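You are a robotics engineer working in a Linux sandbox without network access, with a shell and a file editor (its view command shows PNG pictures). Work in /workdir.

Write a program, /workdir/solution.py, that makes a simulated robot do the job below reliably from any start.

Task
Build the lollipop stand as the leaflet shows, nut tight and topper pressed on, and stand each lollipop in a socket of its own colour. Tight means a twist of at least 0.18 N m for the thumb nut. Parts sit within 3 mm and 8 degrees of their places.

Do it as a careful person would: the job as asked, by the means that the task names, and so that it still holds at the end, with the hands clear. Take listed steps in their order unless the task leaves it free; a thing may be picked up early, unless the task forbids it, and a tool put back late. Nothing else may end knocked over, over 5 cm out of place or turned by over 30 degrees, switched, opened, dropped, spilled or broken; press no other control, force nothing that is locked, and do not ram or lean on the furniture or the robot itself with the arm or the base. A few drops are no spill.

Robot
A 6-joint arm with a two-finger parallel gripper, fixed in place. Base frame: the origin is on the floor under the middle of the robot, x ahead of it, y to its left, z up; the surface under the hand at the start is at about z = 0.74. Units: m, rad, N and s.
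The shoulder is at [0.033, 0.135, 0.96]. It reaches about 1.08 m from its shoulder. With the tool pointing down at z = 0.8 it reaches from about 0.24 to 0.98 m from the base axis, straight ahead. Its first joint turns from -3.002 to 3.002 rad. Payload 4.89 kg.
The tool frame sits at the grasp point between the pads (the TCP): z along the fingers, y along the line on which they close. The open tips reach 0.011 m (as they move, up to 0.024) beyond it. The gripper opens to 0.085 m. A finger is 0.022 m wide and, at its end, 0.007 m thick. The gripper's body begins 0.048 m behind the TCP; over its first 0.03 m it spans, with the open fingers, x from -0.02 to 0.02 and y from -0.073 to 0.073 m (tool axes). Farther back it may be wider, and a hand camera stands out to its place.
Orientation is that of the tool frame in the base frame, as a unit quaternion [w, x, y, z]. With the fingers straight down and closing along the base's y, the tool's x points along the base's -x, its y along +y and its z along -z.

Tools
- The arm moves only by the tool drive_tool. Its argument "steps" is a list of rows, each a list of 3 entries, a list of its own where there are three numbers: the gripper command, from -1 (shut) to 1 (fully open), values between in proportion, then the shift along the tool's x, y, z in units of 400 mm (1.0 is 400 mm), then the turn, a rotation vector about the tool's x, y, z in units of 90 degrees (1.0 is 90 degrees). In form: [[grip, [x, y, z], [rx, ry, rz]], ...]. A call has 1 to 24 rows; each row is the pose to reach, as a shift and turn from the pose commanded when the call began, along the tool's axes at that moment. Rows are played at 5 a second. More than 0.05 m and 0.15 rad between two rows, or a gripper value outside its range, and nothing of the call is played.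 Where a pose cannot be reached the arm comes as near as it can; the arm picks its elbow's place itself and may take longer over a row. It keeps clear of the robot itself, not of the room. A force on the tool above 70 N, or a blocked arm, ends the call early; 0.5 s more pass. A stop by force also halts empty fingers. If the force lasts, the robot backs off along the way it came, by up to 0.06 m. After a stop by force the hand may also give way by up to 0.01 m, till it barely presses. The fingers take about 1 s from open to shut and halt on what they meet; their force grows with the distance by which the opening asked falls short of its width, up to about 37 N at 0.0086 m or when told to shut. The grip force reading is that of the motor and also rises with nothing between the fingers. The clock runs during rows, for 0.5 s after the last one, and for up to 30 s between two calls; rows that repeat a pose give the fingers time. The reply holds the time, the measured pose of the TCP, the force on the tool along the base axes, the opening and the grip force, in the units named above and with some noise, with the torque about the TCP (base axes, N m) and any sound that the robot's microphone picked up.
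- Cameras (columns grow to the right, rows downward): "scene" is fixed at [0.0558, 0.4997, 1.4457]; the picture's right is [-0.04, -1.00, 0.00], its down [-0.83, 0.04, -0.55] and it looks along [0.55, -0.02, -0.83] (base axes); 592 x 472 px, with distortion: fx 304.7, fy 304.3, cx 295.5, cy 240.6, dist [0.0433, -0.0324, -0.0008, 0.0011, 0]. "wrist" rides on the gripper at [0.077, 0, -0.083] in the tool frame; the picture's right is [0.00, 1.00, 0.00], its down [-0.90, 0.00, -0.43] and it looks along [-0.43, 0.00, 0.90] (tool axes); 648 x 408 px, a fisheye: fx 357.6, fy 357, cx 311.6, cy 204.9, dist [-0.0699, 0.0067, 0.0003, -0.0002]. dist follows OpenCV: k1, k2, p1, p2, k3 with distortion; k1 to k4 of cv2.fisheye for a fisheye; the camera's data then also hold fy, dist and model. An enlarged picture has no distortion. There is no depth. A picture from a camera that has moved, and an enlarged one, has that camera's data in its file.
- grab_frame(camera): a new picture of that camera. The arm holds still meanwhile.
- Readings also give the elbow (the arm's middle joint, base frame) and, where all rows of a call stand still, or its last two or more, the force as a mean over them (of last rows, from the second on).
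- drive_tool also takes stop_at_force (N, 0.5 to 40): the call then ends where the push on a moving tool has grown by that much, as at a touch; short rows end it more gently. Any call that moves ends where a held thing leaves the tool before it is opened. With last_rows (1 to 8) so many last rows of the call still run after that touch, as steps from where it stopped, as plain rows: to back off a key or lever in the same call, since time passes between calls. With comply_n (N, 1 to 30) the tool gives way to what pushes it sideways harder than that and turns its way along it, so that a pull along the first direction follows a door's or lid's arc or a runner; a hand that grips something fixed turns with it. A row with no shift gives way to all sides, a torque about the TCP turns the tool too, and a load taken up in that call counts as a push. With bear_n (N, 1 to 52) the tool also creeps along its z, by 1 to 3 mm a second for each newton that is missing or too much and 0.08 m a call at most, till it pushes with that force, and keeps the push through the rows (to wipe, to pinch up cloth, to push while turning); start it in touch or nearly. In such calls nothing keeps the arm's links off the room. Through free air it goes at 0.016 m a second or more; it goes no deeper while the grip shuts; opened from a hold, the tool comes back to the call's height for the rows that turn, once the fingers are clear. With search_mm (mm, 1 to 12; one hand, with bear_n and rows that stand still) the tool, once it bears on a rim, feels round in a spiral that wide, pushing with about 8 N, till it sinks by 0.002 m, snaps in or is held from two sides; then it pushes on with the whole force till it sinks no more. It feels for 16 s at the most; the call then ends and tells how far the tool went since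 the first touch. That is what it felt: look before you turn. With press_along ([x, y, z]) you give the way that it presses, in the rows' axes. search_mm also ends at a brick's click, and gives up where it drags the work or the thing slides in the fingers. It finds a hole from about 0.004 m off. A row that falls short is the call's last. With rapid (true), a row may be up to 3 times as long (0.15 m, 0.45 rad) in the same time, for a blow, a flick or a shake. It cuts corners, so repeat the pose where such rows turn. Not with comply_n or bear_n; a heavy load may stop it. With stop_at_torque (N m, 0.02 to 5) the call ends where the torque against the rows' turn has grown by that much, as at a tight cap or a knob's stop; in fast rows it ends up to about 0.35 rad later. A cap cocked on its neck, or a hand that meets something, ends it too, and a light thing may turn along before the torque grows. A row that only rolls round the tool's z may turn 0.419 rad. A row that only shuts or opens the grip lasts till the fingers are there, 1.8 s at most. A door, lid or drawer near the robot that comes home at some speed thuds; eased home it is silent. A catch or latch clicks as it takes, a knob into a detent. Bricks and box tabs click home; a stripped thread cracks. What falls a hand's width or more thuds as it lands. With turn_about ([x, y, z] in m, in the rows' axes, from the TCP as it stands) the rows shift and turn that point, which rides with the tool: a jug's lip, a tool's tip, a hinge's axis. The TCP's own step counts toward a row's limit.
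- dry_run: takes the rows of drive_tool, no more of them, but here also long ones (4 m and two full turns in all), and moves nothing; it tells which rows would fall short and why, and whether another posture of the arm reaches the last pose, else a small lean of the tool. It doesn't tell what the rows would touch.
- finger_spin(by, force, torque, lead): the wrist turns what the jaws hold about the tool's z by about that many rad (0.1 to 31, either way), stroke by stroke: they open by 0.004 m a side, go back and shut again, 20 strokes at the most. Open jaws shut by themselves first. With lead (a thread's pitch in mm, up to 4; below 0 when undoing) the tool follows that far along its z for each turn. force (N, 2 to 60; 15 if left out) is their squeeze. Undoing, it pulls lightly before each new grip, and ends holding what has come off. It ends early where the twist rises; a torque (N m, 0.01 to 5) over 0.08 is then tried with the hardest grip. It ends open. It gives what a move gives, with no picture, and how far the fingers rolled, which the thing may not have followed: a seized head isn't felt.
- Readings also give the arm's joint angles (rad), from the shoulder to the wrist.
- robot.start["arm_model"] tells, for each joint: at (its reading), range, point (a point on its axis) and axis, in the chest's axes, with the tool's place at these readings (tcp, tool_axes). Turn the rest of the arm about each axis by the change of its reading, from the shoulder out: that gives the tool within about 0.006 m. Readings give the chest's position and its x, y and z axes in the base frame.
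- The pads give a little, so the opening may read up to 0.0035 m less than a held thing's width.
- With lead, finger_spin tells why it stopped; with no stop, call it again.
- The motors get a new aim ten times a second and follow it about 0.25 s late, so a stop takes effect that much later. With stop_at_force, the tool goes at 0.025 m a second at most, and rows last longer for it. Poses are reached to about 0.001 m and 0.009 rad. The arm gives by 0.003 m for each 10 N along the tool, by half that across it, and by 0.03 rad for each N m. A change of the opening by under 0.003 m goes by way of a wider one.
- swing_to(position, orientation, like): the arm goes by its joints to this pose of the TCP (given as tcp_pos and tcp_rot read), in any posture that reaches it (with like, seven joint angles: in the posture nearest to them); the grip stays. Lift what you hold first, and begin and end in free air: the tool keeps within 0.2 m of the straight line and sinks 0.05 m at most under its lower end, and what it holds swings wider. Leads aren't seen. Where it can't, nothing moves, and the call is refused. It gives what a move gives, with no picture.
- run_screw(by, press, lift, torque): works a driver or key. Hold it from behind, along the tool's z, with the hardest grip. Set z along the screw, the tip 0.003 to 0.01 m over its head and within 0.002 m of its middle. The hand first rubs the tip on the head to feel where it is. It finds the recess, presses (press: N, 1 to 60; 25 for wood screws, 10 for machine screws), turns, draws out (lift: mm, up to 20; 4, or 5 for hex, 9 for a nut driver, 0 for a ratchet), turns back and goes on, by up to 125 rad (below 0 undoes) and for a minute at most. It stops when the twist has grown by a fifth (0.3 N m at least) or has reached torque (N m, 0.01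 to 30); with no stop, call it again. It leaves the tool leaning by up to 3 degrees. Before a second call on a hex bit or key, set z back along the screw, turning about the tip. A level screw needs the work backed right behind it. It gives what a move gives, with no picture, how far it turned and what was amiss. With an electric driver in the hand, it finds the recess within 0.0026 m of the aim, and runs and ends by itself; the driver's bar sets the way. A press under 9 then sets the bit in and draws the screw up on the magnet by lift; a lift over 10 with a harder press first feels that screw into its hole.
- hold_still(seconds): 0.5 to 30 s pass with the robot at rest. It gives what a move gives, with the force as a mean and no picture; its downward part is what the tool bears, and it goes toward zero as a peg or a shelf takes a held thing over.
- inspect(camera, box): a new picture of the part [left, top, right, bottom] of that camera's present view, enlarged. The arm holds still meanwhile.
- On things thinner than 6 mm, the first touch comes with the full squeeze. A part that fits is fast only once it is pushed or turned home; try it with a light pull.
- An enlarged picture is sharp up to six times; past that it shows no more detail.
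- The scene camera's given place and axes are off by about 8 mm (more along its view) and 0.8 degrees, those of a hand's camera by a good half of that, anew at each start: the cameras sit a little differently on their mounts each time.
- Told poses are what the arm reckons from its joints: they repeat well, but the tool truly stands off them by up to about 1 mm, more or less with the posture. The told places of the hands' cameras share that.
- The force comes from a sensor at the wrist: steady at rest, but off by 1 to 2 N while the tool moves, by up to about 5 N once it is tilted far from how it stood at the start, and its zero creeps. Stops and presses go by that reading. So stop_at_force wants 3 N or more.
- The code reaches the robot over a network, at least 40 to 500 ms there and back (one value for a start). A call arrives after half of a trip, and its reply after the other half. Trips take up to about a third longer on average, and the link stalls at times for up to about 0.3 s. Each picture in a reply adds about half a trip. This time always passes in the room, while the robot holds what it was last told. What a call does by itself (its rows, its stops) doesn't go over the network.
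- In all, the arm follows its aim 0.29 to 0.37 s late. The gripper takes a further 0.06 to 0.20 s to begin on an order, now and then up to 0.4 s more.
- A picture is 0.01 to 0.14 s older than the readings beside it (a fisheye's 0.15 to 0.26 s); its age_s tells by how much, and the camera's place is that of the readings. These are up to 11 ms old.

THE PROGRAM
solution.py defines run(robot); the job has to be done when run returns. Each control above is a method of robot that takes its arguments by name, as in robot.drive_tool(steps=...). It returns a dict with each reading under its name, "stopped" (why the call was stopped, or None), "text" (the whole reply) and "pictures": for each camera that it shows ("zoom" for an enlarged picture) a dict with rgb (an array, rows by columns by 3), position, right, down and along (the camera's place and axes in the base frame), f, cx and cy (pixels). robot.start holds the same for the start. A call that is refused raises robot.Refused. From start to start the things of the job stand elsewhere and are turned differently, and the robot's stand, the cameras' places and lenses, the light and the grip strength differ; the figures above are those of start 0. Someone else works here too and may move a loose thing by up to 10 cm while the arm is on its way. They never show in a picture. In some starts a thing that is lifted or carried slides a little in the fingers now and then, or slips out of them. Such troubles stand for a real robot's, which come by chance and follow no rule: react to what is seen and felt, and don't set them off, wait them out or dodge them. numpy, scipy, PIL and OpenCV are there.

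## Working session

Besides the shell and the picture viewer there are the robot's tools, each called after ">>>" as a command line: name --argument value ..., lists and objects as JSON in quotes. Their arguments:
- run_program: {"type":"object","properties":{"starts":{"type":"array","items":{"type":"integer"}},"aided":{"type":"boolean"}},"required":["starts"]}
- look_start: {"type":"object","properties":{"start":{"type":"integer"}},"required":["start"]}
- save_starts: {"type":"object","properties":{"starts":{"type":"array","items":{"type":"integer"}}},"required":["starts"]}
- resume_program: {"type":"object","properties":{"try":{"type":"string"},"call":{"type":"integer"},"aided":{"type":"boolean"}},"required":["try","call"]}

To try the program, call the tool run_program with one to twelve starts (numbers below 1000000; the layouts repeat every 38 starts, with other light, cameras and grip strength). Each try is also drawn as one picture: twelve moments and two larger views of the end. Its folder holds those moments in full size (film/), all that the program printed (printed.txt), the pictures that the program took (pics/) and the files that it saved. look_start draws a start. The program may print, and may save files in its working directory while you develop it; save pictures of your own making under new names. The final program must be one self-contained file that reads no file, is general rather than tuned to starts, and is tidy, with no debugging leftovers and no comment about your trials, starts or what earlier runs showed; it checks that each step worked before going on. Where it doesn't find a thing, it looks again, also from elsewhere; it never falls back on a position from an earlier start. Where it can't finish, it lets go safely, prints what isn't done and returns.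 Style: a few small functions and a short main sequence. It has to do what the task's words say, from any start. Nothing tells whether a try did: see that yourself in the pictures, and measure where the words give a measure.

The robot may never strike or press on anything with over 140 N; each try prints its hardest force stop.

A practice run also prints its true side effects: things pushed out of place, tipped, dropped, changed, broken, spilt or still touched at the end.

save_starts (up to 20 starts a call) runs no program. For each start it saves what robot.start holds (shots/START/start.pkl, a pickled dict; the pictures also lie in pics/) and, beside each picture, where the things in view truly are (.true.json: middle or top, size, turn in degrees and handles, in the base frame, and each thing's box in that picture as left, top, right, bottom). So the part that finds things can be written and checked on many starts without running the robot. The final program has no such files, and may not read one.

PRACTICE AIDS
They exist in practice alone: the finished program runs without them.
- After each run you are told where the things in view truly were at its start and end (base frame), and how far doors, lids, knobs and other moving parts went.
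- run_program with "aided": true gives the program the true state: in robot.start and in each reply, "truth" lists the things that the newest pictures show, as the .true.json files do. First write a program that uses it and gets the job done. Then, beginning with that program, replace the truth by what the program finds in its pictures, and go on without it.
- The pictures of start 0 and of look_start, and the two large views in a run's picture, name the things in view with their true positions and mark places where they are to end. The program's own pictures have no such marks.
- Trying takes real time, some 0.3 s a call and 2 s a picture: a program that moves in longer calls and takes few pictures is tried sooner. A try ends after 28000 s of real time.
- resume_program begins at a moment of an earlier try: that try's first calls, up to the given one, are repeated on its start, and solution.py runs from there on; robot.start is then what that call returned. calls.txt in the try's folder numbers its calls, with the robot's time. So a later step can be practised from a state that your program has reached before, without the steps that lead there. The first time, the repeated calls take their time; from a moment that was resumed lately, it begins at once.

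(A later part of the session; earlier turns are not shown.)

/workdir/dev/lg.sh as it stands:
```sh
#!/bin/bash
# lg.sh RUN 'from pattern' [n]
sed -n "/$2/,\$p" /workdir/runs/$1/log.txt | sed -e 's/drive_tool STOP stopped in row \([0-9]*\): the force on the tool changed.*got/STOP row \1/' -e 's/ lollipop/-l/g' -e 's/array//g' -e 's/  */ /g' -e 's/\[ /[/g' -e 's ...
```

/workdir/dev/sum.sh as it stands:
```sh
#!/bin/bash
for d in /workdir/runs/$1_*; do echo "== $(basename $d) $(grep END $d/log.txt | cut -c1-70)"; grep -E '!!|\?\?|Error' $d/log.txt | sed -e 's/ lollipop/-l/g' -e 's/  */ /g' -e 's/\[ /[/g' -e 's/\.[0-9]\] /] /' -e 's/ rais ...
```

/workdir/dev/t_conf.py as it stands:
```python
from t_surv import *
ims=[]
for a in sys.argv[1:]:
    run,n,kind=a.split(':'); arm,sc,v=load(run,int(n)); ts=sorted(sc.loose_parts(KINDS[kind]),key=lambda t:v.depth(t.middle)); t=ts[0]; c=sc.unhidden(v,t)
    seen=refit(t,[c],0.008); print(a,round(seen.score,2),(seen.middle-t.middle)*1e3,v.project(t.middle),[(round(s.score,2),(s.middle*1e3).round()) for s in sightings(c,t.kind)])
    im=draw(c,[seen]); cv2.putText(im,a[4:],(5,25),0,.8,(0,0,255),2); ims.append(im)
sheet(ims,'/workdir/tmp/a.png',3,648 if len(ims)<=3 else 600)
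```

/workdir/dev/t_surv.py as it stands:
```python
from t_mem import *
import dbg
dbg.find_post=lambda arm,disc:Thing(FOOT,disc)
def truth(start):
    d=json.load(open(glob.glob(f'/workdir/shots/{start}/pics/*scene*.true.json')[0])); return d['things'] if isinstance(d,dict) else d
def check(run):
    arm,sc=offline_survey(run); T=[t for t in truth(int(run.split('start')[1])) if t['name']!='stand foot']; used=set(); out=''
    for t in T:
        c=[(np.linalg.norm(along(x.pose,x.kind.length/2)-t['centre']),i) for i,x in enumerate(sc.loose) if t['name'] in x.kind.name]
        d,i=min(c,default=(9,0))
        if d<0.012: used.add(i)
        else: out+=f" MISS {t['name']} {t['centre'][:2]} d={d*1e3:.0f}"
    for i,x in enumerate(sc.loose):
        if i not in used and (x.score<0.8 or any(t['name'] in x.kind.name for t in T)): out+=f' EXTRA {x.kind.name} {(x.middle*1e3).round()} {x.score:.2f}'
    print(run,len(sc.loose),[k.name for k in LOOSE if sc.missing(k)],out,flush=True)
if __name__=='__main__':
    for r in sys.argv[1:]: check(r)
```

>>> run_program --starts '[3,4,33,10,7,12,16,18]'

```text
start 3: the program ran to its end; ended at 2300 s after 1082 calls; force stops 0; side effects: none; picture: runs/027_start3/film.png
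truly, at the start (base frame, m): stand foot middle [0.564, 0.511, 0.837], turned -48.0 degrees; large tier middle [0.364, 0.625, 0.755], turned -83.0 degrees; small tier middle [0.607, 0.695, 0.755], turned 156.0 degrees; short sleeve middle [0.171, 0.703, 0.751], turned 168.0 degrees; long sleeve middle [0.489, 0.897, 0.753], turned 78.0 degrees; collar middle [0.137, 0.652, 0.744], turned -143.0 degrees; lollipop middle [0.798, 0.465, 0.748], turned -172.0 degrees; lollipop middle [0.567, 0.326, 0.748], turned -137.0 degrees; lollipop middle [0.548, 0.193, 0.748], turned 52.0 degrees; lollipop middle [0.827, 0.33, 0.756], turned -119.0 degrees; lollipop middle [0.716, 0.605, 0.748], turned 0.0 degrees; lollipop middle [0.726, 0.154, 0.748], turned 90.0 degrees; lollipop middle [0.926, 0.241, 0.748], turned 109.0 degrees; lollipop middle [0.641, 0.416, 0.748], turned 109.0 degrees; lollipop middle [0.634, 0.247, 0.748], turned 160.0 degrees; lollipop middle [0.869, 0.419, 0.748], turned 31.0 degrees
truly, at the end (base frame, m): stand foot middle [0.562, 0.511, 0.837], turned -52.0 degrees; large tier middle [0.562, 0.511, 0.795], turned -55.0 degrees; small tier middle [0.562, 0.511, 0.884], turned 123.0 degrees; long sleeve middle [0.561, 0.511, 0.84], turned 78.0 degrees; lollipop middle [0.521, 0.574, 0.832], turned 60.0 degrees; lollipop middle [0.641, 0.517, 0.832], turned -120.0 degrees; lollipop middle [0.53, 0.44, 0.832], turned 159.0 degrees; lollipop middle [0.602, 0.45, 0.832], turned -171.0 degrees; lollipop middle [0.488, 0.504, 0.832], turned 100.0 degrees; lollipop middle [0.594, 0.582, 0.832], turned -11.0 degrees; lollipop middle [0.603, 0.501, 0.921], turned -122.0 degrees; lollipop middle [0.662, 0.355, 0.795], turned 131.0 degrees; lollipop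 middle [0.52, 0.523, 0.921], turned 98.0 degrees; lollipop middle [0.555, 0.47, 0.921], turned 127.0 degrees; thumb nut middle [0.562, 0.511, 0.914], turned 45.0 degrees; ball topper middle [0.562, 0.511, 0.963], turned -52.0 degrees
CRASH

start 4: the program ran to its end; ended at 2304 s after 1184 calls; force stops 0; side effects: none; picture: runs/027_start4/film.png
truly, at the start (base frame, m): stand foot middle [0.615, -0.383, 0.837], turned -154.0 degrees; large tier middle [0.611, -0.101, 0.755], turned -90.0 degrees; small tier middle [0.837, -0.175, 0.755], turned -85.0 degrees; short sleeve middle [0.691, 0.13, 0.751], turned 31.0 degrees; long sleeve middle [0.688, -0.237, 0.77], turned -32.0 degrees; collar middle [0.404, -0.153, 0.744], turned 40.0 degrees; lollipop middle [0.733, -0.571, 0.752], turned 120.0 degrees; lollipop middle [0.681, -0.549, 0.756], turned -54.0 degrees; lollipop middle [0.45, -0.567, 0.748], turned 172.0 degrees; lollipop middle [0.702, -0.808, 0.748], turned -79.0 degrees; lollipop middle [0.624, -0.693, 0.756], turned -68.0 degrees; lollipop middle [0.474, -0.729, 0.748], turned 34.0 degrees; lollipop middle [0.836, -0.274, 0.748], turned -91.0 degrees; lollipop middle [0.458, -0.416, 0.748], turned 14.0 degrees; lollipop middle [0.781, -0.663, 0.748], turned -26.0 degrees; lollipop middle [0.767, -0.428, 0.748], turned 24.0 degrees
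truly, at the end (base frame, m): stand foot middle [0.616, -0.379, 0.837], turned -164.0 degrees; large tier middle [0.615, -0.379, 0.795], turned -167.0 degrees; small tier middle [0.616, -0.379, 0.884], turned -169.0 degrees; long sleeve middle [0.615, -0.378, 0.84], turned -51.0 degrees; collar middle [0.616, -0.379, 0.903], turned 11.0 degrees; lollipop middle [0.541, -0.397, 0.832], turned 109.0 degrees; lollipop middle [0.641, -0.309, 0.832], turned -22.0 degrees; lollipop middle [0.567, -0.323, 0.831], turned 27.0 degrees; lollipop middle [0.702, -0.808, 0.748], turned -79.0 degrees; lollipop middle [0.591, -0.454, 0.832], turned 118.0 degrees; lollipop middle [0.667, -0.438, 0.832], turned -142.0 degrees; lollipop middle [0.639, -0.344, 0.921], turned -14.0 degrees; lollipop middle [0.569, -0.578, 0.795], turned 55.0 degrees; lollipop middle [0.594, -0.416, 0.921], turned 125.0 degrees; lollipop middle [0.582, -0.353, 0.921], turned 37.0 degrees; thumb nut middle [0.616, -0.379, 0.914], turned 3.0 degrees
CRASH

start 33: the program ran to its end; ended at 1053 s after 448 calls; force stops 0; side effects: none; picture: runs/027_start33/film.png
truly, at the start (base frame, m): stand foot middle [0.587, 0.445, 0.837], turned -45.0 degrees; large tier middle [0.239, 0.521, 0.755], turned 58.0 degrees; small tier middle [0.524, 0.752, 0.755], turned -12.0 degrees; short sleeve middle [0.425, 0.435, 0.751], turned -15.0 degrees; long sleeve middle [0.679, 0.573, 0.77], turned -146.0 degrees; lollipop middle [0.73, 0.042, 0.748], turned 113.0 degrees; lollipop middle [0.743, 0.524, 0.748], turned -67.0 degrees; lollipop middle [0.769, 0.202, 0.756], turned -154.0 degrees; lollipop middle [0.632, 0.234, 0.748], turned 73.0 degrees; lollipop middle [0.652, 0.302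, 0.752], turned -64.0 degrees; lollipop middle [0.728, 0.373, 0.753], turned 14.0 degrees; lollipop middle [0.429, 0.302, 0.748], turned 16.0 degrees; lollipop middle [0.54, 0.276, 0.748], turned -64.0 degrees; lollipop middle [0.574, 0.17, 0.748], turned -137.0 degrees; lollipop middle [0.661, 0.113, 0.748], turned 41.0 degrees; thumb nut middle [0.491, 0.914, 0.747], turned 94.0 degrees
truly, at the end (base frame, m): stand foot middle [0.587, 0.445, 0.837], turned -45.0 degrees; large tier middle [0.587, 0.446, 0.795], turned -49.0 degrees; small tier middle [0.587, 0.445, 0.884], turned -50.0 degrees; long sleeve middle [0.587, 0.446, 0.84], turned -155.0 degrees; collar middle [0.587, 0.446, 0.903], turned 36.0 degrees; lollipop middle [0.638, 0.391, 0.832], turned -123.0 degrees; lollipop middle [0.659, 0.459, 0.832], turned -84.0 degrees; lollipop middle [0.612, 0.519, 0.832], turned -23.0 degrees; lollipop middle [0.537, 0.503, 0.832], turned 65.0 degrees; lollipop middle [0.515, 0.433, 0.831], turned 112.0 degrees; lollipop middle [0.562, 0.374, 0.832], turned 166.0 degrees; lollipop middle [0.542, 0.449, 0.921], turned 105.0 degrees; lollipop middle [0.584, 0.404, 0.921], turned 155.0 degrees; lollipop middle [0.628, 0.44, 0.921], turned -116.0 degrees; lollipop middle [0.589, 0.489, 0.921], turned 15.0 degrees; thumb nut middle [0.587, 0.445, 0.914], turned -92.0 degrees

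start 10: the program ran to its end; ended at 940 s after 403 calls; force stops 0; side effects: none; picture: runs/027_start10/film.png
truly, at the start (base frame, m): stand foot middle [0.415, 0.474, 0.837], turned -140.0 degrees; large tier middle [0.284, 0.652, 0.755], turned -42.0 degrees; small tier middle [0.458, 0.78, 0.755], turned -36.0 degrees; short sleeve middle [0.107, 0.457, 0.751], turned -97.0 degrees; long sleeve middle [0.234, 0.93, 0.77], turned 176.0 degrees; collar middle [0.525, 0.923, 0.744], turned -179.0 degrees; lollipop middle [0.564, 0.316, 0.752], turned -40.0 degrees; lollipop middle [0.832, 0.188, 0.748], turned 133.0 degrees; lollipop middle [0.538, 0.353, 0.752], turned -89.0 degrees; lollipop middle [0.637, 0.222, 0.754], turned 69.0 degrees; lollipop middle [0.426, 0.243, 0.748], turned 113.0 degrees; lollipop middle [0.553, 0.116, 0.748], turned -87.0 degrees; lollipop middle [0.658, 0.391, 0.755], turned -93.0 degrees; lollipop middle [0.553, 0.602, 0.748], turned -132.0 degrees; lollipop middle [0.611, 0.474, 0.748], turned 141.0 degrees; lollipop middle [0.829, 0.338, 0.748], turned 96.0 degrees
truly, at the end (base frame, m): stand foot middle [0.415, 0.474, 0.837], turned -140.0 degrees; large tier middle [0.415, 0.474, 0.795], turned -141.0 degrees; small tier middle [0.416, 0.474, 0.885], turned 41.0 degrees; long sleeve middle [0.416, 0.474, 0.84], turned 173.0 degrees; collar middle [0.525, 0.923, 0.744], turned -179.0 degrees; lollipop middle [0.564, 0.316, 0.752], turned -40.0 degrees; lollipop middle [0.832, 0.188, 0.748], turned 133.0 degrees; lollipop middle [0.538, 0.353, 0.752], turned -89.0 degrees; lollipop middle [0.637, 0.222, 0.754], turned 69.0 degrees; lollipop middle [0.426, 0.243, 0.748], turned 113.0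 degrees; lollipop middle [0.553, 0.116, 0.748], turned -87.0 degrees; lollipop middle [0.658, 0.391, 0.755], turned -93.0 degrees; lollipop middle [0.553, 0.602, 0.748], turned -132.0 degrees; lollipop middle [0.611, 0.474, 0.748], turned 141.0 degrees; lollipop middle [0.829, 0.338, 0.748], turned 96.0 degrees; thumb nut middle [0.549, 0.708, 0.747], turned -180.0 degrees
Not done: row 1 steps farther than a row can; nothing moved. Still to place: collar, thumb nut, topper, green lollipop, yellow lollipop, red lollipop, orange lollipop, purple lollipop
The hand is not clear: the arm fell short

start 7: the program ran to its end; ended at 1032 s after 447 calls; force stops 0; side effects: none; picture: runs/027_start7/film.png
truly, at the start (base frame, m): stand foot middle [0.293, 0.443, 0.837], turned 154.0 degrees; large tier middle [0.063, 0.547, 0.755], turned -21.0 degrees; small tier middle [0.504, 0.698, 0.755], turned -65.0 degrees; short sleeve middle [0.154, 0.743, 0.751], turned 127.0 degrees; long sleeve middle [0.429, 0.546, 0.77], turned -140.0 degrees; collar middle [0.109, 0.977, 0.744], turned 116.0 degrees; lollipop middle [0.399, 0.334, 0.748], turned 7.0 degrees; lollipop middle [0.435, 0.247, 0.748], turned 134.0 degrees; lollipop middle [0.769, 0.29, 0.748], turned 171.0 degrees; lollipop middle [0.56, 0.541, 0.748], turned -50.0 degrees; lollipop middle [0.376, 0.146, 0.748], turned -55.0 degrees; lollipop middle [0.663, 0.369, 0.752], turned 135.0 degrees; lollipop middle [0.513, 0.362, 0.756], turned 7.0 degrees; lollipop middle [0.575, 0.296, 0.756], turned 111.0 degrees; lollipop middle [0.476, 0.576, 0.748], turned -137.0 degrees; lollipop middle [0.547, 0.438, 0.753], turned -29.0 degrees
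truly, at the end (base frame, m): stand foot middle [0.294, 0.443, 0.837], turned 154.0 degrees; large tier middle [0.294, 0.442, 0.795], turned -29.0 degrees; small tier middle [0.294, 0.443, 0.884], turned -31.0 degrees; long sleeve middle [0.294, 0.443, 0.84], turned -141.0 degrees; lollipop middle [0.229, 0.478, 0.832], turned 75.0 degrees; lollipop middle [0.232, 0.404, 0.832], turned 105.0 degrees; lollipop middle [0.292, 0.518, 0.832], turned 16.0 degrees; lollipop middle [0.361, 0.405, 0.832], turned -114.0 degrees; lollipop middle [0.358, 0.478, 0.832], turned -46.0 degrees; lollipop middle [0.293, 0.368, 0.832], turned 166.0 degrees; lollipop middle [0.335, 0.451, 0.921], turned -107.0 degrees; lollipop middle [0.303, 0.401, 0.921], turned 178.0 degrees; lollipop middle [0.251, 0.435, 0.921], turned 123.0 degrees; lollipop middle [0.281, 0.486, 0.921], turned 32.0 degrees; ball topper middle [0.294, 0.443, 0.963], turned 28.0 degrees

start 12: the program ran to its end; ended at 1236 s after 562 calls; force stops 0; side effects: none; picture: runs/027_start12/film.png
truly, at the start (base frame, m): stand foot middle [0.532, 0.493, 0.837], turned -42.0 degrees; large tier middle [0.252, 0.531, 0.755], turned 133.0 degrees; small tier middle [0.612, 0.807, 0.755], turned 82.0 degrees; short sleeve middle [0.059, 0.776, 0.751], turned 146.0 degrees; long sleeve middle [0.198, 0.686, 0.77], turned 168.0 degrees; collar middle [0.409, 0.704, 0.744], turned 0.0 degrees; lollipop middle [0.712, 0.481, 0.748], turned 106.0 degrees; lollipop middle [0.724, 0.121, 0.748], turned 114.0 degrees; lollipop middle [0.777, 0.405, 0.748], turned -154.0 degrees; lollipop middle [0.545, 0.215, 0.748], turned 139.0 degrees; lollipop middle [0.703, 0.327, 0.756], turned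 85.0 degrees; lollipop middle [0.843, 0.276, 0.753], turned -153.0 degrees; lollipop middle [0.637, 0.271, 0.752], turned 67.0 degrees; lollipop middle [0.478, 0.313, 0.748], turned -29.0 degrees; lollipop middle [0.647, 0.571, 0.748], turned 97.0 degrees; lollipop middle [0.407, 0.392, 0.748], turned -7.0 degrees
truly, at the end (base frame, m): large tier middle [0.533, 0.492, 0.795], turned 134.0 degrees; small tier middle [0.533, 0.492, 0.884], turned 132.0 degrees; collar middle [0.533, 0.493, 0.903], turned -41.0 degrees; lollipop middle [0.483, 0.548, 0.831], turned 39.0 degrees; lollipop middle [0.462, 0.474, 0.832], turned 120.0 degrees; lollipop middle [0.51, 0.422, 0.832], turned 180.0 degrees; lollipop middle [0.588, 0.439, 0.832], turned -131.0 degrees; lollipop middle [0.604, 0.511, 0.832], turned -91.0 degrees; lollipop middle [0.553, 0.562, 0.832], turned -20.0 degrees; lollipop middle [0.576, 0.493, 0.921], turned 158.0 degrees; lollipop middle [0.529, 0.451, 0.921], turned 148.0 degrees; lollipop middle [0.488, 0.493, 0.921], turned 87.0 degrees; lollipop middle [0.536, 0.537, 0.921], turned -3.0 degrees; thumb nut middle [0.532, 0.492, 0.914], turned -171.0 degrees; ball topper middle [0.532, 0.492, 0.963], turned 110.0 degrees

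start 16: the program ran to its end; ended at 373 s after 174 calls; force stops 0; side effects: none; picture: runs/027_start16/film.png
truly, at the start (base frame, m): stand foot middle [0.324, 0.356, 0.837], turned -150.0 degrees; large tier middle [0.26, 0.612, 0.755], turned -55.0 degrees; small tier middle [0.42, 0.772, 0.755], turned 122.0 degrees; short sleeve middle [0.187, 0.475, 0.751], turned 123.0 degrees; long sleeve middle [0.135, 0.815, 0.77], turned -125.0 degrees; collar middle [0.527, 0.562, 0.744], turned -106.0 degrees; lollipop middle [0.809, 0.153, 0.748], turned 117.0 degrees; lollipop middle [0.623, 0.386, 0.752], turned -171.0 degrees; lollipop middle [0.73, 0.057, 0.748], turned -52.0 degrees; lollipop middle [0.601, 0.095, 0.748], turned -103.0 degrees; lollipop middle [0.683, 0.187, 0.754], turned -138.0 degrees; lollipop middle [0.503, 0.407, 0.748], turned 27.0 degrees; lollipop middle [0.412, 0.544, 0.748], turned -24.0 degrees; lollipop middle [0.569, 0.48, 0.748], turned -138.0 degrees; lollipop middle [0.602, 0.52, 0.748], turned 39.0 degrees; lollipop middle [0.717, 0.229, 0.755], turned -123.0 degrees
truly, at the end (base frame, m): stand foot middle [0.324, 0.356, 0.837], turned -150.0 degrees; large tier middle [0.324, 0.355, 0.795], turned -150.0 degrees; small tier middle [0.325, 0.356, 0.885], turned 30.0 degrees; long sleeve middle [0.324, 0.355, 0.84], turned -116.0 degrees; collar middle [0.324, 0.356, 0.904], turned -106.0 degrees; lollipop middle [0.809, 0.153, 0.748], turned 117.0 degrees; lollipop middle [0.623, 0.386, 0.752], turned -171.0 degrees; lollipop middle [0.73, 0.057, 0.748], turned -52.0 degrees; lollipop middle [0.601, 0.095, 0.748], turned -103.0 degrees; lollipop middle [0.683, 0.187, 0.754], turned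 -138.0 degrees; lollipop middle [0.503, 0.407, 0.748], turned 27.0 degrees; lollipop middle [0.412, 0.544, 0.748], turned -24.0 degrees; lollipop middle [0.569, 0.48, 0.748], turned -138.0 degrees; lollipop middle [0.602, 0.52, 0.748], turned 39.0 degrees; lollipop middle [0.717, 0.229, 0.755], turned -123.0 degrees; thumb nut middle [0.131, 0.695, 0.755], turned -27.0 degrees
Not done: there is no way to grip the thumb nut. Still to place: thumb nut, topper, green lollipop, yellow lollipop, red lollipop, orange lollipop, purple lollipop

start 18: the program ran to its end; ended at 700 s after 276 calls; force stops 0; side effects: none; picture: runs/027_start18/film.png
truly, at the start (base frame, m): stand foot middle [0.382, 0.345, 0.837], turned 49.0 degrees; large tier middle [0.196, 0.568, 0.755], turned -59.0 degrees; small tier middle [0.476, 0.481, 0.755], turned 27.0 degrees; short sleeve middle [0.066, 0.731, 0.751], turned 2.0 degrees; long sleeve middle [0.232, 0.312, 0.77], turned 93.0 degrees; collar middle [0.416, 0.59, 0.744], turned 137.0 degrees; lollipop middle [0.58, 0.377, 0.752], turned 169.0 degrees; lollipop middle [0.266, 0.431, 0.748], turned 86.0 degrees; lollipop middle [0.546, 0.379, 0.748], turned -18.0 degrees; lollipop middle [0.469, 0.167, 0.748], turned -37.0 degrees; lollipop middle [0.737, 0.26, 0.756], turned -141.0 degrees; lollipop middle [0.635, 0.17, 0.754], turned 129.0 degrees; lollipop middle [0.54, 0.105, 0.748], turned 159.0 degrees; lollipop middle [0.625, 0.241, 0.756], turned 51.0 degrees; lollipop middle [0.703, 0.406, 0.748], turned -167.0 degrees; lollipop middle [0.655, 0.387, 0.753], turned -7.0 degrees
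truly, at the end (base frame, m): stand foot middle [0.357, 0.265, 0.837], turned 47.0 degrees; large tier middle [0.357, 0.265, 0.795], turned -136.0 degrees; small tier middle [0.357, 0.265, 0.884], turned 41.0 degrees; long sleeve middle [0.357, 0.265, 0.84], turned 32.0 degrees; collar middle [0.357, 0.265, 0.903], turned 98.0 degrees; lollipop middle [0.58, 0.377, 0.752], turned 169.0 degrees; lollipop middle [0.266, 0.431, 0.748], turned 86.0 degrees; lollipop middle [0.546, 0.379, 0.748], turned -18.0 degrees; lollipop middle [0.469, 0.167, 0.748], turned -37.0 degrees; lollipop middle [0.737, 0.26, 0.756], turned -141.0 degrees; lollipop middle [0.635, 0.17, 0.754], turned 129.0 degrees; lollipop middle [0.54, 0.105, 0.748], turned 159.0 degrees; lollipop middle [0.625, 0.241, 0.756], turned 51.0 degrees; lollipop middle [0.703, 0.406, 0.748], turned -167.0 degrees; lollipop middle [0.655, 0.387, 0.753], turned -7.0 degrees; thumb nut middle [0.357, 0.265, 0.914], turned -68.0 degrees
Not done: there is no way to grip the topper. Still to place: topper, green lollipop, yellow lollipop, red lollipop, orange lollipop, purple lollipop
```

```bash
cd /workdir/dev; ./sum.sh 027 12
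```

```text
== 027_start10 [ 403  940.3] END real 968s cpu 98s pictures 172 MB 398
[81 215] !! fingers did not close on the small tier
[113 288] !! collar is not where it was
[130 328] !! collar is not where it was
[157 387] !! collar is not where it was
[185 451] !! collar is not where it was
[212 511] !! collar is not where it was
[240 574] !! collar is not where it was
[267 635] !! collar is not where it was
[294 696] !! collar is not where it was
[322 758] !! collar is not where it was
[350 820] !! collar is not where it was
[378 883] !! collar is not where it was
== 027_start12 [ 562 1235.8] END real 1437s cpu 106s pictures 158 MB 366
[35 89] !! short sleeve slipped out of the fingers
[131 288] !! thumb nut is not where it was
[252 646] ?? MISSED foot short 6.3 topper
[257 653] ?? MISSED foot short 6.0 topper
[262 661] ?? MISSED foot short 5.5 topper
[267 669] ?? MISSED foot short 5.7 topper
[272 676] ?? MISSED foot short 5.3 topper
[277 683] ?? MISSED foot short 5.3 topper
[282 691] ?? MISSED foot short 5.6 topper
[339 806] !! green-l is not where it was
[377 882] ?? HOLD CHANGED green-l [11.1 -7.4 -9.9] #103
[379 884] ?? HOLD CHANGED green-l [-10.6 0.4 7.1] #104
 twist True n=61 ... 22 25 25 27 26 27 33 3 01 0]
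== 027_start16 [ 174  373.3] END real 444s cpu 41s pictures 60 MB 373
[51 119] !! large tier slipped out of the fingers
[130 284] !! TROUBLE there is no way to grip the thumb nut
[144 312] !! TROUBLE there is no way to grip the thumb nut
[158 340] !! TROUBLE there is no way to grip the thumb nut
[173 371] !! TROUBLE there is no way to grip the thumb nut
[173 371] !! TROUBLE there is no way to grip the thumb nut
== 027_start18 [ 276  700.3] END real 843s cpu 48s pictures 74 MB 378
[36 84] !! foot is not where it was
[227 601] !! topper slipped out of the fingers
[247 638] !! TROUBLE there is no way to grip the topper
[261 668] !! TROUBLE there is no way to grip the topper
[275 698] !! TROUBLE there is no way to grip the topper
[275 698] !! TROUBLE there is no way to grip the topper
 twist True n=53 ... 18 19 2 24 24 22 26 28 0 0]
== 027_start3 [1083 2300.1] END real 2613s cpu 204s pictures 399 MB 419
[229 612] !! topper is not where it was
[253 665] ?? MISSED foot short 8.7 topper
[526 1216] !! orange-l is not where it was
[554 1272] !! orange-l is not where it was
[582 1329] !! orange-l is not where it was
[639 1440] !! orange-l is not where it was
[696 1548] !! orange-l is not where it was
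[747 1645] !! orange-l is not where it was
[775 1701] !! orange-l is not where it was
[807 1768] !! orange-l is not where it was
[861 1867] !! orange-l is not in sight
[861 1867] !! orange-l is not in sight
 twist True n=59 ... 29 26 29 26 32 28 29 3 05 03]
== 027_start33 [ 448 1052.3] END real 1246s cpu 84s pictures 115 MB 316
[132 292] ?? MISSED foot short 20.2 thumb nut
[137 299] ?? MISSED foot short 20.6 thumb nut
 twist True n=63 ... 24 23 24 25 26 3 28 33 02 0]
== 027_start4 [1185 2304.2] END real 2784s cpu 219s pictures 455 MB 390
[350 799] !! TROUBLE there is no way to grip the red-l
[364 828] !! TROUBLE there is no way to grip the red-l
[378 856] !! TROUBLE there is no way to grip the red-l
[378 856] !! TROUBLE there is no way to grip the red-l
[422 942] !! orange-l is not where it was
[454 1000] !! orange-l is not where it was
[511 1099] !! orange-l is not where it was
[551 1170] !! orange-l is not where it was
[583 1226] !! orange-l is not where it was
[623 1296] !! orange-l is not where it was
[651 1347] !! orange-l is not where it was
[708 1446] !! orange-l is not where it was
 twist True n=66 ... 24 24 27 24 26 26 35 46 -02 -01]
== 027_start7 [ 447 1031.5] END real 1234s cpu 99s pictures 121 MB 316
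 twist True n=47 ... 17 17 26 22 22 2 25 26 -02 -02]
```

```bash
cd /workdir/runs; for s in 12 18 3 33 4 7; do echo "== $s"; grep -E "finger_spin|twist (True|False)|nut at" 027_start$s/log.txt | sed -e 's/0\.//g' -e 's/,//g' -e 's/  */ /g' | cut -c1-330; done
```

```text
== 12
[ 163 351.9] #55 left thumb nut at goal
[ 166 424.3] finger_spin F [-4 -3 -3] z 9369 w 0447 clock: 424.3
[ 167 487.9] finger_spin F [1 2 -6] z 9362 w 0447 clock: 487.9
[ 168 523.1] finger_spin STOP the twist at the wrist rose to the torque asked for F [-6 6 -9] z 9357 w 0447 clock: 523.1
[ 229 601] twist True [03 -01 02 08 07 08 09 07 07 12 14 1 09 1 1 11 11 11 12 12 14 14 15 14 14 16 14 16 16 16 16 16 19 18 18 19 19 19 18 19 18 21 23 22 22 2 23 22 25 24 23 22 25 25 27 26 27 33 3 01 0]
[ 241 622.2] nut at [ -1 2 167.2] [75 73]
== 18
[ 148 317.3] #46 left thumb nut at goal
[ 151 391.8] finger_spin F [-5 1.0 3] z 9375 w 0452 clock: 391.8
[ 152 457.3] finger_spin F [-2 4 -4] z 9358 w 0452 clock: 457.3
[ 153 494.3] finger_spin STOP the twist at the wrist rose to the torque asked for F [5 6 -1] z 9355 w 0452 clock: 494.3
[ 206 559.6] twist True [0 -01 01 03 07 05 06 06 07 08 09 09 1 09 08 1 09 1 11 1 14 14 13 13 12 15 15 15 13 16 14 15 15 17 16 14 17 17 15 22 19 19 22 18 19 2 24 24 22 26 28 0 0]
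[ 218 581] nut at [ 3 1 166.9] [76 75]
== 3
[ 151 333] #46 left thumb nut at goal
[ 154 403.9] finger_spin F [-1 -1 -3] z 9385 w 0448 clock: 403.9
[ 155 469.9] finger_spin F [4 1 4] z 9365 w 0448 clock: 469.9
[ 156 506.5] finger_spin STOP the twist at the wrist rose to the torque asked for F [5 1 2] z 9362 w 0448 clock: 506.5
[ 215 581.5] twist True [03 04 04 12 12 11 12 11 12 11 1 11 13 15 14 14 2 18 18 17 16 2 16 18 2 2 19 2 2 2 21 18 21 22 19 24 23 22 22 23 22 22 2 24 23 26 27 24 28 29 26 29 26 32 28 29 3 05 03]
[ 227 604.1] nut at [ -2 166.7] [7 63]
== 33
[ 145 311.3] #43 left thumb nut at goal
[ 148 386.9] finger_spin F [-1 -9 2] z 9367 w 0441 clock: 386.9
[ 149 452.1] finger_spin F [0 -1.3 3] z 9355 w 0441 clock: 452.1
[ 150 489.6] finger_spin STOP the twist at the wrist rose to the torque asked for F [1 -1.1 -2] z 935 w 0441 clock: 489.6
[ 213 572.0] twist True [03 02 02 01 11 09 1 08 1 11 1 11 12 11 12 11 1 11 14 16 14 17 14 17 16 18 15 16 17 18 17 18 19 19 18 2 2 19 19 22 22 21 22 22 21 22 21 17 19 06 16 22 24 24 23 24 25 26 3 28 33 02 0]
[ 225 594.9] nut at [ -1 -1 166.8] [8 78]
== 4
[ 133 274.3] #41 left thumb nut at goal
[ 136 344.4] finger_spin F [3 4 -7] z 9373 w 0439 clock: 344.4
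[ 137 406.9] finger_spin F [3 7 -1.2] z 9358 w 0439 clock: 406.9
[ 138 441.3] finger_spin STOP the twist at the wrist rose to the torque asked for F [1.0 7 -1.0] z 9358 w 0439 clock: 441.3
[ 204 515.3] twist True [02 -01 0 04 08 06 06 03 07 07 08 08 05 1 12 09 07 1 1 12 12 12 13 13 11 12 14 12 14 14 13 14 18 15 14 09 15 15 15 15 15 19 19 2 17 18 17 21 19 19 21 21 19 23 21 27 24 24 27 24 26 26 35 46 -02 -01]
[ 216 536.6] nut at [ 1 167.1] [75 76]
== 7
[ 118 265] #37 left thumb nut at goal
[ 121 331.1] finger_spin F [-3 -1 -5] z 9372 w 0444 clock: 331.1
[ 122 393.9] finger_spin F [-3 0 2] z 9366 w 044 clock: 393.9
[ 123 431.4] finger_spin STOP the twist at the wrist rose to the torque asked for F [-3 -3 -1] z 9366 w 044 clock: 431.4
[ 170 488.8] twist True [-01 -03 -03 06 07 06 07 01 08 08 07 06 08 06 07 08 09 16 12 14 13 13 16 13 13 17 14 16 16 15 17 17 18 17 15 17 17 17 17 26 22 22 2 25 26 -02 -02]
[ 181 509.0] nut at [ -4 4 166.2] [77 74]
```

```bash
cd /workdir/dev; ./lg.sh 027_start3 'PICK orange' 400 | grep -B14 -A8 -m1 "not where" | cut -c1-150; echo; ./lg.sh 027_start4 'PICK orange' 400 | grep -B4 -A5 -m1 "not where"| cut -c1-150; echo; ./lg.sh 027_start10 'PICK large' 60 | grep -vE "hold s|host" | cut -c1-150 | head -30; tail -12 ../runs/027_start10/log.txt | cut -c1-200
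```

```text
[505 1178] lower on table short -0.1 raised 0.0 side [0.3 -0.1] orange-l
[510 1185] #133 confirm orange-l s 0.96 moved [-0.2 -0.1 0.5] tilt 82
[510 1185] #133 left orange-l at halt
[510 1185] PICK orange-l [558. 292. 754.] tilt 82 goals 1
[512 1189] #134 confirm orange-l s 0.99 moved [0.4 0.1 0.4] tilt 82
[513 1192] grasp cost 11.2 gap 45 lean [50. 0.] tool tilt 32
[517 1199] #135 hold s [0.92, 0.92] grip [-0.9 0.8 14.9] lean [50.3 -0. ] tip moved [-0.2 0.3 0.5] w 25.6
[519 1204] #136 hold s [0.94, 0.94] grip [-1.1 0.9 14.3] lean [49.9 -0. ] tip moved [-0.6 0.1 -0.1] w 25.6
[519 1204] host rack [0.3 0.2 0.4] turn [-0. -0.1 0. ] s [0.69]
[521 1210] lower on rack short -0.2 raised 0.0 side [0.4 0.4] orange-l
[524 1213] #137 confirm orange-l s 0.75 moved [1.5 0.5 -0.1] tilt 0
[524 1213] #137 left orange-l at halt
[524 1213] PICK orange-l [662. 356. 829.] tilt 0 goals 1
[526 1216] #138 confirm orange-l s 0.67 moved [0.6 0.3 0.1] tilt 0
[526 1216] !! TROUBLE the orange-l is not where it was
[538 1239] #143 find_stand [0.76, 0.86, 0.75] [(([-1. , -0.6, -0.1]), 0.2), (([-0. , 1. , 0.1]), 0.3), (([-0.6, 0.6, 0.1]), -0.1)]
[538 1239] #143 shows purple-l True [0.63]
[538 1239] #143 shows orange-l True [0.64]
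[538 1239] #143 shows purple-l True [0.57]
[538 1239] #143 observe: gone [] new [('orange-l', ([706., 316., 754.]), np.float64(0.56))]
[538 1239] #143 shows orange-l False [0.05]
[554 1272] #151 confirm orange-l s 0.02 moved [1.8 -1. 0.2] tilt 82
[554 1272] !! TROUBLE the orange-l is not where it was

[420 939] #110 confirm orange-l s 0.77 moved [2.1 1.8 0.9] tilt 4
[420 939] #110 left orange-l at halt
[420 939] PICK orange-l [570. -577. 830.] tilt 4 goals 1
[422 942] #111 confirm orange-l s 0.59 moved [0.6 0.1 -0.2] tilt 4
[422 942] !! TROUBLE the orange-l is not where it was
[434 963] #116 find_stand [0.77, 0.9, 0.79] [(([-0.2, -0.3, -0. ]), -0.1), (([-0.1, -0.1, 0.3]), -0.0), (([0.7, -0. , 0.5]), -0.1)]
[434 963] #116 shows orange-l True [0.67]
[434 963] #116 shows orange-l False [0.04]
[452 996] #125 observe: gone [] new [('orange-l', ([626., -552., 753.]), np.float64(0.51))]
[454 1000] #126 confirm orange-l s 0.02 moved [-1.3 -0.3 0. ] tilt 82

[43 117] PICK large tier [284. 654. 746.] tilt 0 goals 1
[45 123] #18 confirm large tier s 0.85 moved [0.3 -2.4 0.2] tilt 0
[45 123] #18 observe: gone [('collar', ([525., 927., 744.]))] new [('collar', ([575., 722., 744.]), 0.93)]
[46 125] grasp cost 2.5 gap 50 lean [40. -0.] tool tilt 40
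[56 155] lower on foot short -0.2 raised 0.0 side [0.2 -0.2] large tier
[59 158] #21 shows large tier True [0.86]
[59 158] #21 left large tier at goal
[59 158] PICK long sleeve [232. 932. 771.] tilt 0 goals 1
[61 164] #22 confirm long sleeve s 1.00 moved [1.7 -2.9 0.7] tilt 0
[62 167] grasp cost 1.3 gap 45 lean [30. 0.] tool tilt 30
[72 195] lower on foot short 0.3 raised 0.0 side [0.1 0. ] long sleeve
[75 198] #25 shows long sleeve True [0.93]
[75 198] #25 left long sleeve at goal
[75 198] PICK small tier [457. 782. 746.] tilt 0 goals 1
[77 203] #26 confirm small tier s 0.93 moved [0.9 -3.2 0.9] tilt 0
[77 203] #26 observe: gone [('collar', ([575., 722., 744.]))] new [('collar', ([527., 926., 744.]), 1.0)]
[78 206] grasp cost 0.3 gap 50 lean [10. 0.] tool tilt 10
[81 215] !! TROUBLE the fingers did not close on the small tier
[93 240] #31 find_stand [0.92, 0.94] [(([0.5, 1.8, 0.6]), 0.1), (([0. , 1.1, 0.8]), 0.1)]
[96 248] #32 post s 0.84 [1.3 -0. -0. ] turned 0.7
[96 248] #32 observe: gone [] new [('small tier', ([506., 824., 745.]), 0.79)]
[96 248] PICK small tier [506. 824. 745.] tilt 0 goals 1
[98 253] #33 confirm small tier s 0.89 moved [1.1 -3.9 1.3] tilt 0
[99 255] grasp cost 0.8 gap 50 lean [10. -0.] tool tilt 10
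[108 279] lower on foot short 0.4 raised 0.0 side [-0.5 -1.1] small tier
[111 283] #36 shows small tier True [0.91]
[111 283] #36 left small tier at goal
[113 288] #37 confirm collar s 0.00 moved [-0. 0. 0.] tilt 0
[113 288] !! TROUBLE the collar is not where it was
[124 312] #42 find_stand [0.83, 0.96, 0.85] [(([-1.9, 0.5, 0.1]), -0.0), (([-0.7, 0.5, -0.1]), -0.1), (([-1.3, 0.2, 0.2]), 0.6)]
[ 390  909.1]   #167 observe: gone [('collar', array([332., 895., 744.]))] new [('collar', array([122., 684., 744.]), np.float64(0.52))]
[ 390  909.1]   #167 observe: gone [('collar', array([122., 684., 744.]))] new [('collar', array([655., 313., 745.]), np.float64(0.55))]
[ 390  909.1]   #167 observe: gone [('collar', array([655., 313., 745.]))] new [('collar', array([568., 312., 744.]), np.float64(0.56))]
[ 390  909.1]   #167 shows collar False [0.3]
[ 400  932.7]   #172 observe: gone [('collar', array([568., 312., 744.]))] new [('collar', array([-81., 202., 754.]), np.float64(0.83))]
[ 400  932.7] PICK collar [-81. 202. 754.] tilt 90 goals 1
[ 401  938.6]   ?? SHORT , approached as far as the arm can: row 13 (row 13: the arm would meet the robot's body; short by 0.009 m and 0.035 rad)
[ 402  938.6] !! TROUBLE row 1 steps farther than a row can; nothing moved
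[ 402  938.6] !! TROUBLE row 1 steps farther than a row can; nothing moved
[ 403  940.3]   ?? SHORT , approached as far as the arm can: row 1 (row 1: the arm would meet the robot's body; short by 0.027 m and 0.0 rad)
[ 403  940.3] !! TROUBLE the arm fell short
[ 403  940.3] END real 968s cpu 98s pictures 172 MB 398
```

```bash
cd /workdir/dev; ./lg.sh 027_start16 'left collar' 8 | cut -c1-150; ./lg.sh 027_start18 'PICK topper' 16 | cut -c1-150; python t_conf.py "027_start3:138:orange lollipop" "027_start4:111:orange lollipop" "027_start16:42:thumb nut" "027_start18:62:topper" "027_start18:74:topper" "027_start4:92:red lollipop"
```

```text
[127 277] #41 left collar at goal
[130 284] #42 confirm thumb nut s 0.91 moved [-1.7 -0.5 -0. ] tilt 1
[130 284] !! TROUBLE there is no way to grip the thumb nut
[141 303] #47 find_stand [0.79, 0.94, 0.8] [(([-0. , -0.3, -0.1]), -0.0), (([-0.3, 0.2, -0.3]), -0.0), (([0.2, 0.4, -0.3]), -0.0)]
[144 312] #48 confirm thumb nut s 0.88 moved [-0.2 0.1 0. ] tilt 1
[144 312] !! TROUBLE there is no way to grip the thumb nut
[155 332] #53 find_stand [0.76, 0.94, 0.81] [(([-0. , -0.1, 0.1]), -0.1), (([0. , -0.1, 0.1]), 0.0), (([-0. , 0. , 0.3]), 0.1)]
[155 332] PICK thumb nut [130. 693. 756.] tilt 1 goals 1
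[218 580] PICK topper [169. 877. 793.] tilt 0 goals 1
[221 589] #52 confirm topper s 0.95 moved [2. -0.6 -0.4] tilt 0
[222 591] grasp cost 1.1 gap 66 lean [20. 0.] tool tilt 20
[226 599] #53 hold s [0.97] grip [0.4 0. 11.9] lean [20. -0.5] tip moved [-0.3 0.2 0.6] w 47.6
[227 601] drive_tool STOP stopped in row 9: the held thing left the tool; the commanded pose is now the measured one ['heard: thud'] F [1.2, -0.7, 0.6
[227 601] !! TROUBLE the topper slipped out of the fingers
[239 622] #58 find_stand [0.89, 0.95, 0.82] [(([0.1, 0. , -0.1]), -0.0), (([0. , -0. , -0.1]), -0.0), (([0.1, -0. , -0. ]), -0.0)]
[239 622] #58 shows topper False [0.08]
[245 634] #61 observe: gone [] new [('topper', ([119., 756., 760.]), 0.94)]
[247 638] #62 confirm topper s 0.81 moved [0.8 -0. 0.2] tilt 180
[247 638] !! TROUBLE there is no way to grip the topper
[258 658] #67 find_stand [0.9, 0.95, 0.8] [(([-0.1, 0.1, 0. ]), -0.0), (([-0.2, 0.1, 0. ]), -0.0), (([-0.2, 0.1, 0. ]), 0.0)]
[261 668] #68 confirm topper s 0.81 moved [-0.3 -0.3 0.4] tilt 180
[261 668] !! TROUBLE there is no way to grip the topper
[272 688] #73 find_stand [0.88, 0.95, 0.78] [(([0.1, -0.3, -0. ]), -0.1), (([0.1, -0.2, -0.1]), -0.1), (([0.2, -0.3, -0. ]), -0.2)]
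[275 698] #74 confirm topper s 0.81 moved [0.1 -0. 0.3] tilt 180
027_start3:138:orange lollipop 0.67 [0.6 0.3 0.1] [308.1 426.2] []
027_start4:111:orange lollipop 0.59 [ 0.6  0.1 -0.2] [323.4 440.8] []
027_start16:42:thumb nut 0.91 [-1.7 -0.5 -0. ] [317.1 373.8] [(0.88, array([130., 695., 749.])), (0.81, array([130., 695., 745.]))]
027_start18:62:topper 0.81 [ 0.8 -0.   0.2] [319.1 367.9] [(0.52, array([120., 757., 764.])), (0.89, array([120., 756., 760.]))]
027_start18:74:topper 0.81 [ 0.1 -0.   0.3] [320.8 367.1] [(0.78, array([120., 756., 760.]))]
027_start4:92:red lollipop 0.0 [ 0.  0. -0.] [-263.2   85.9] []
```

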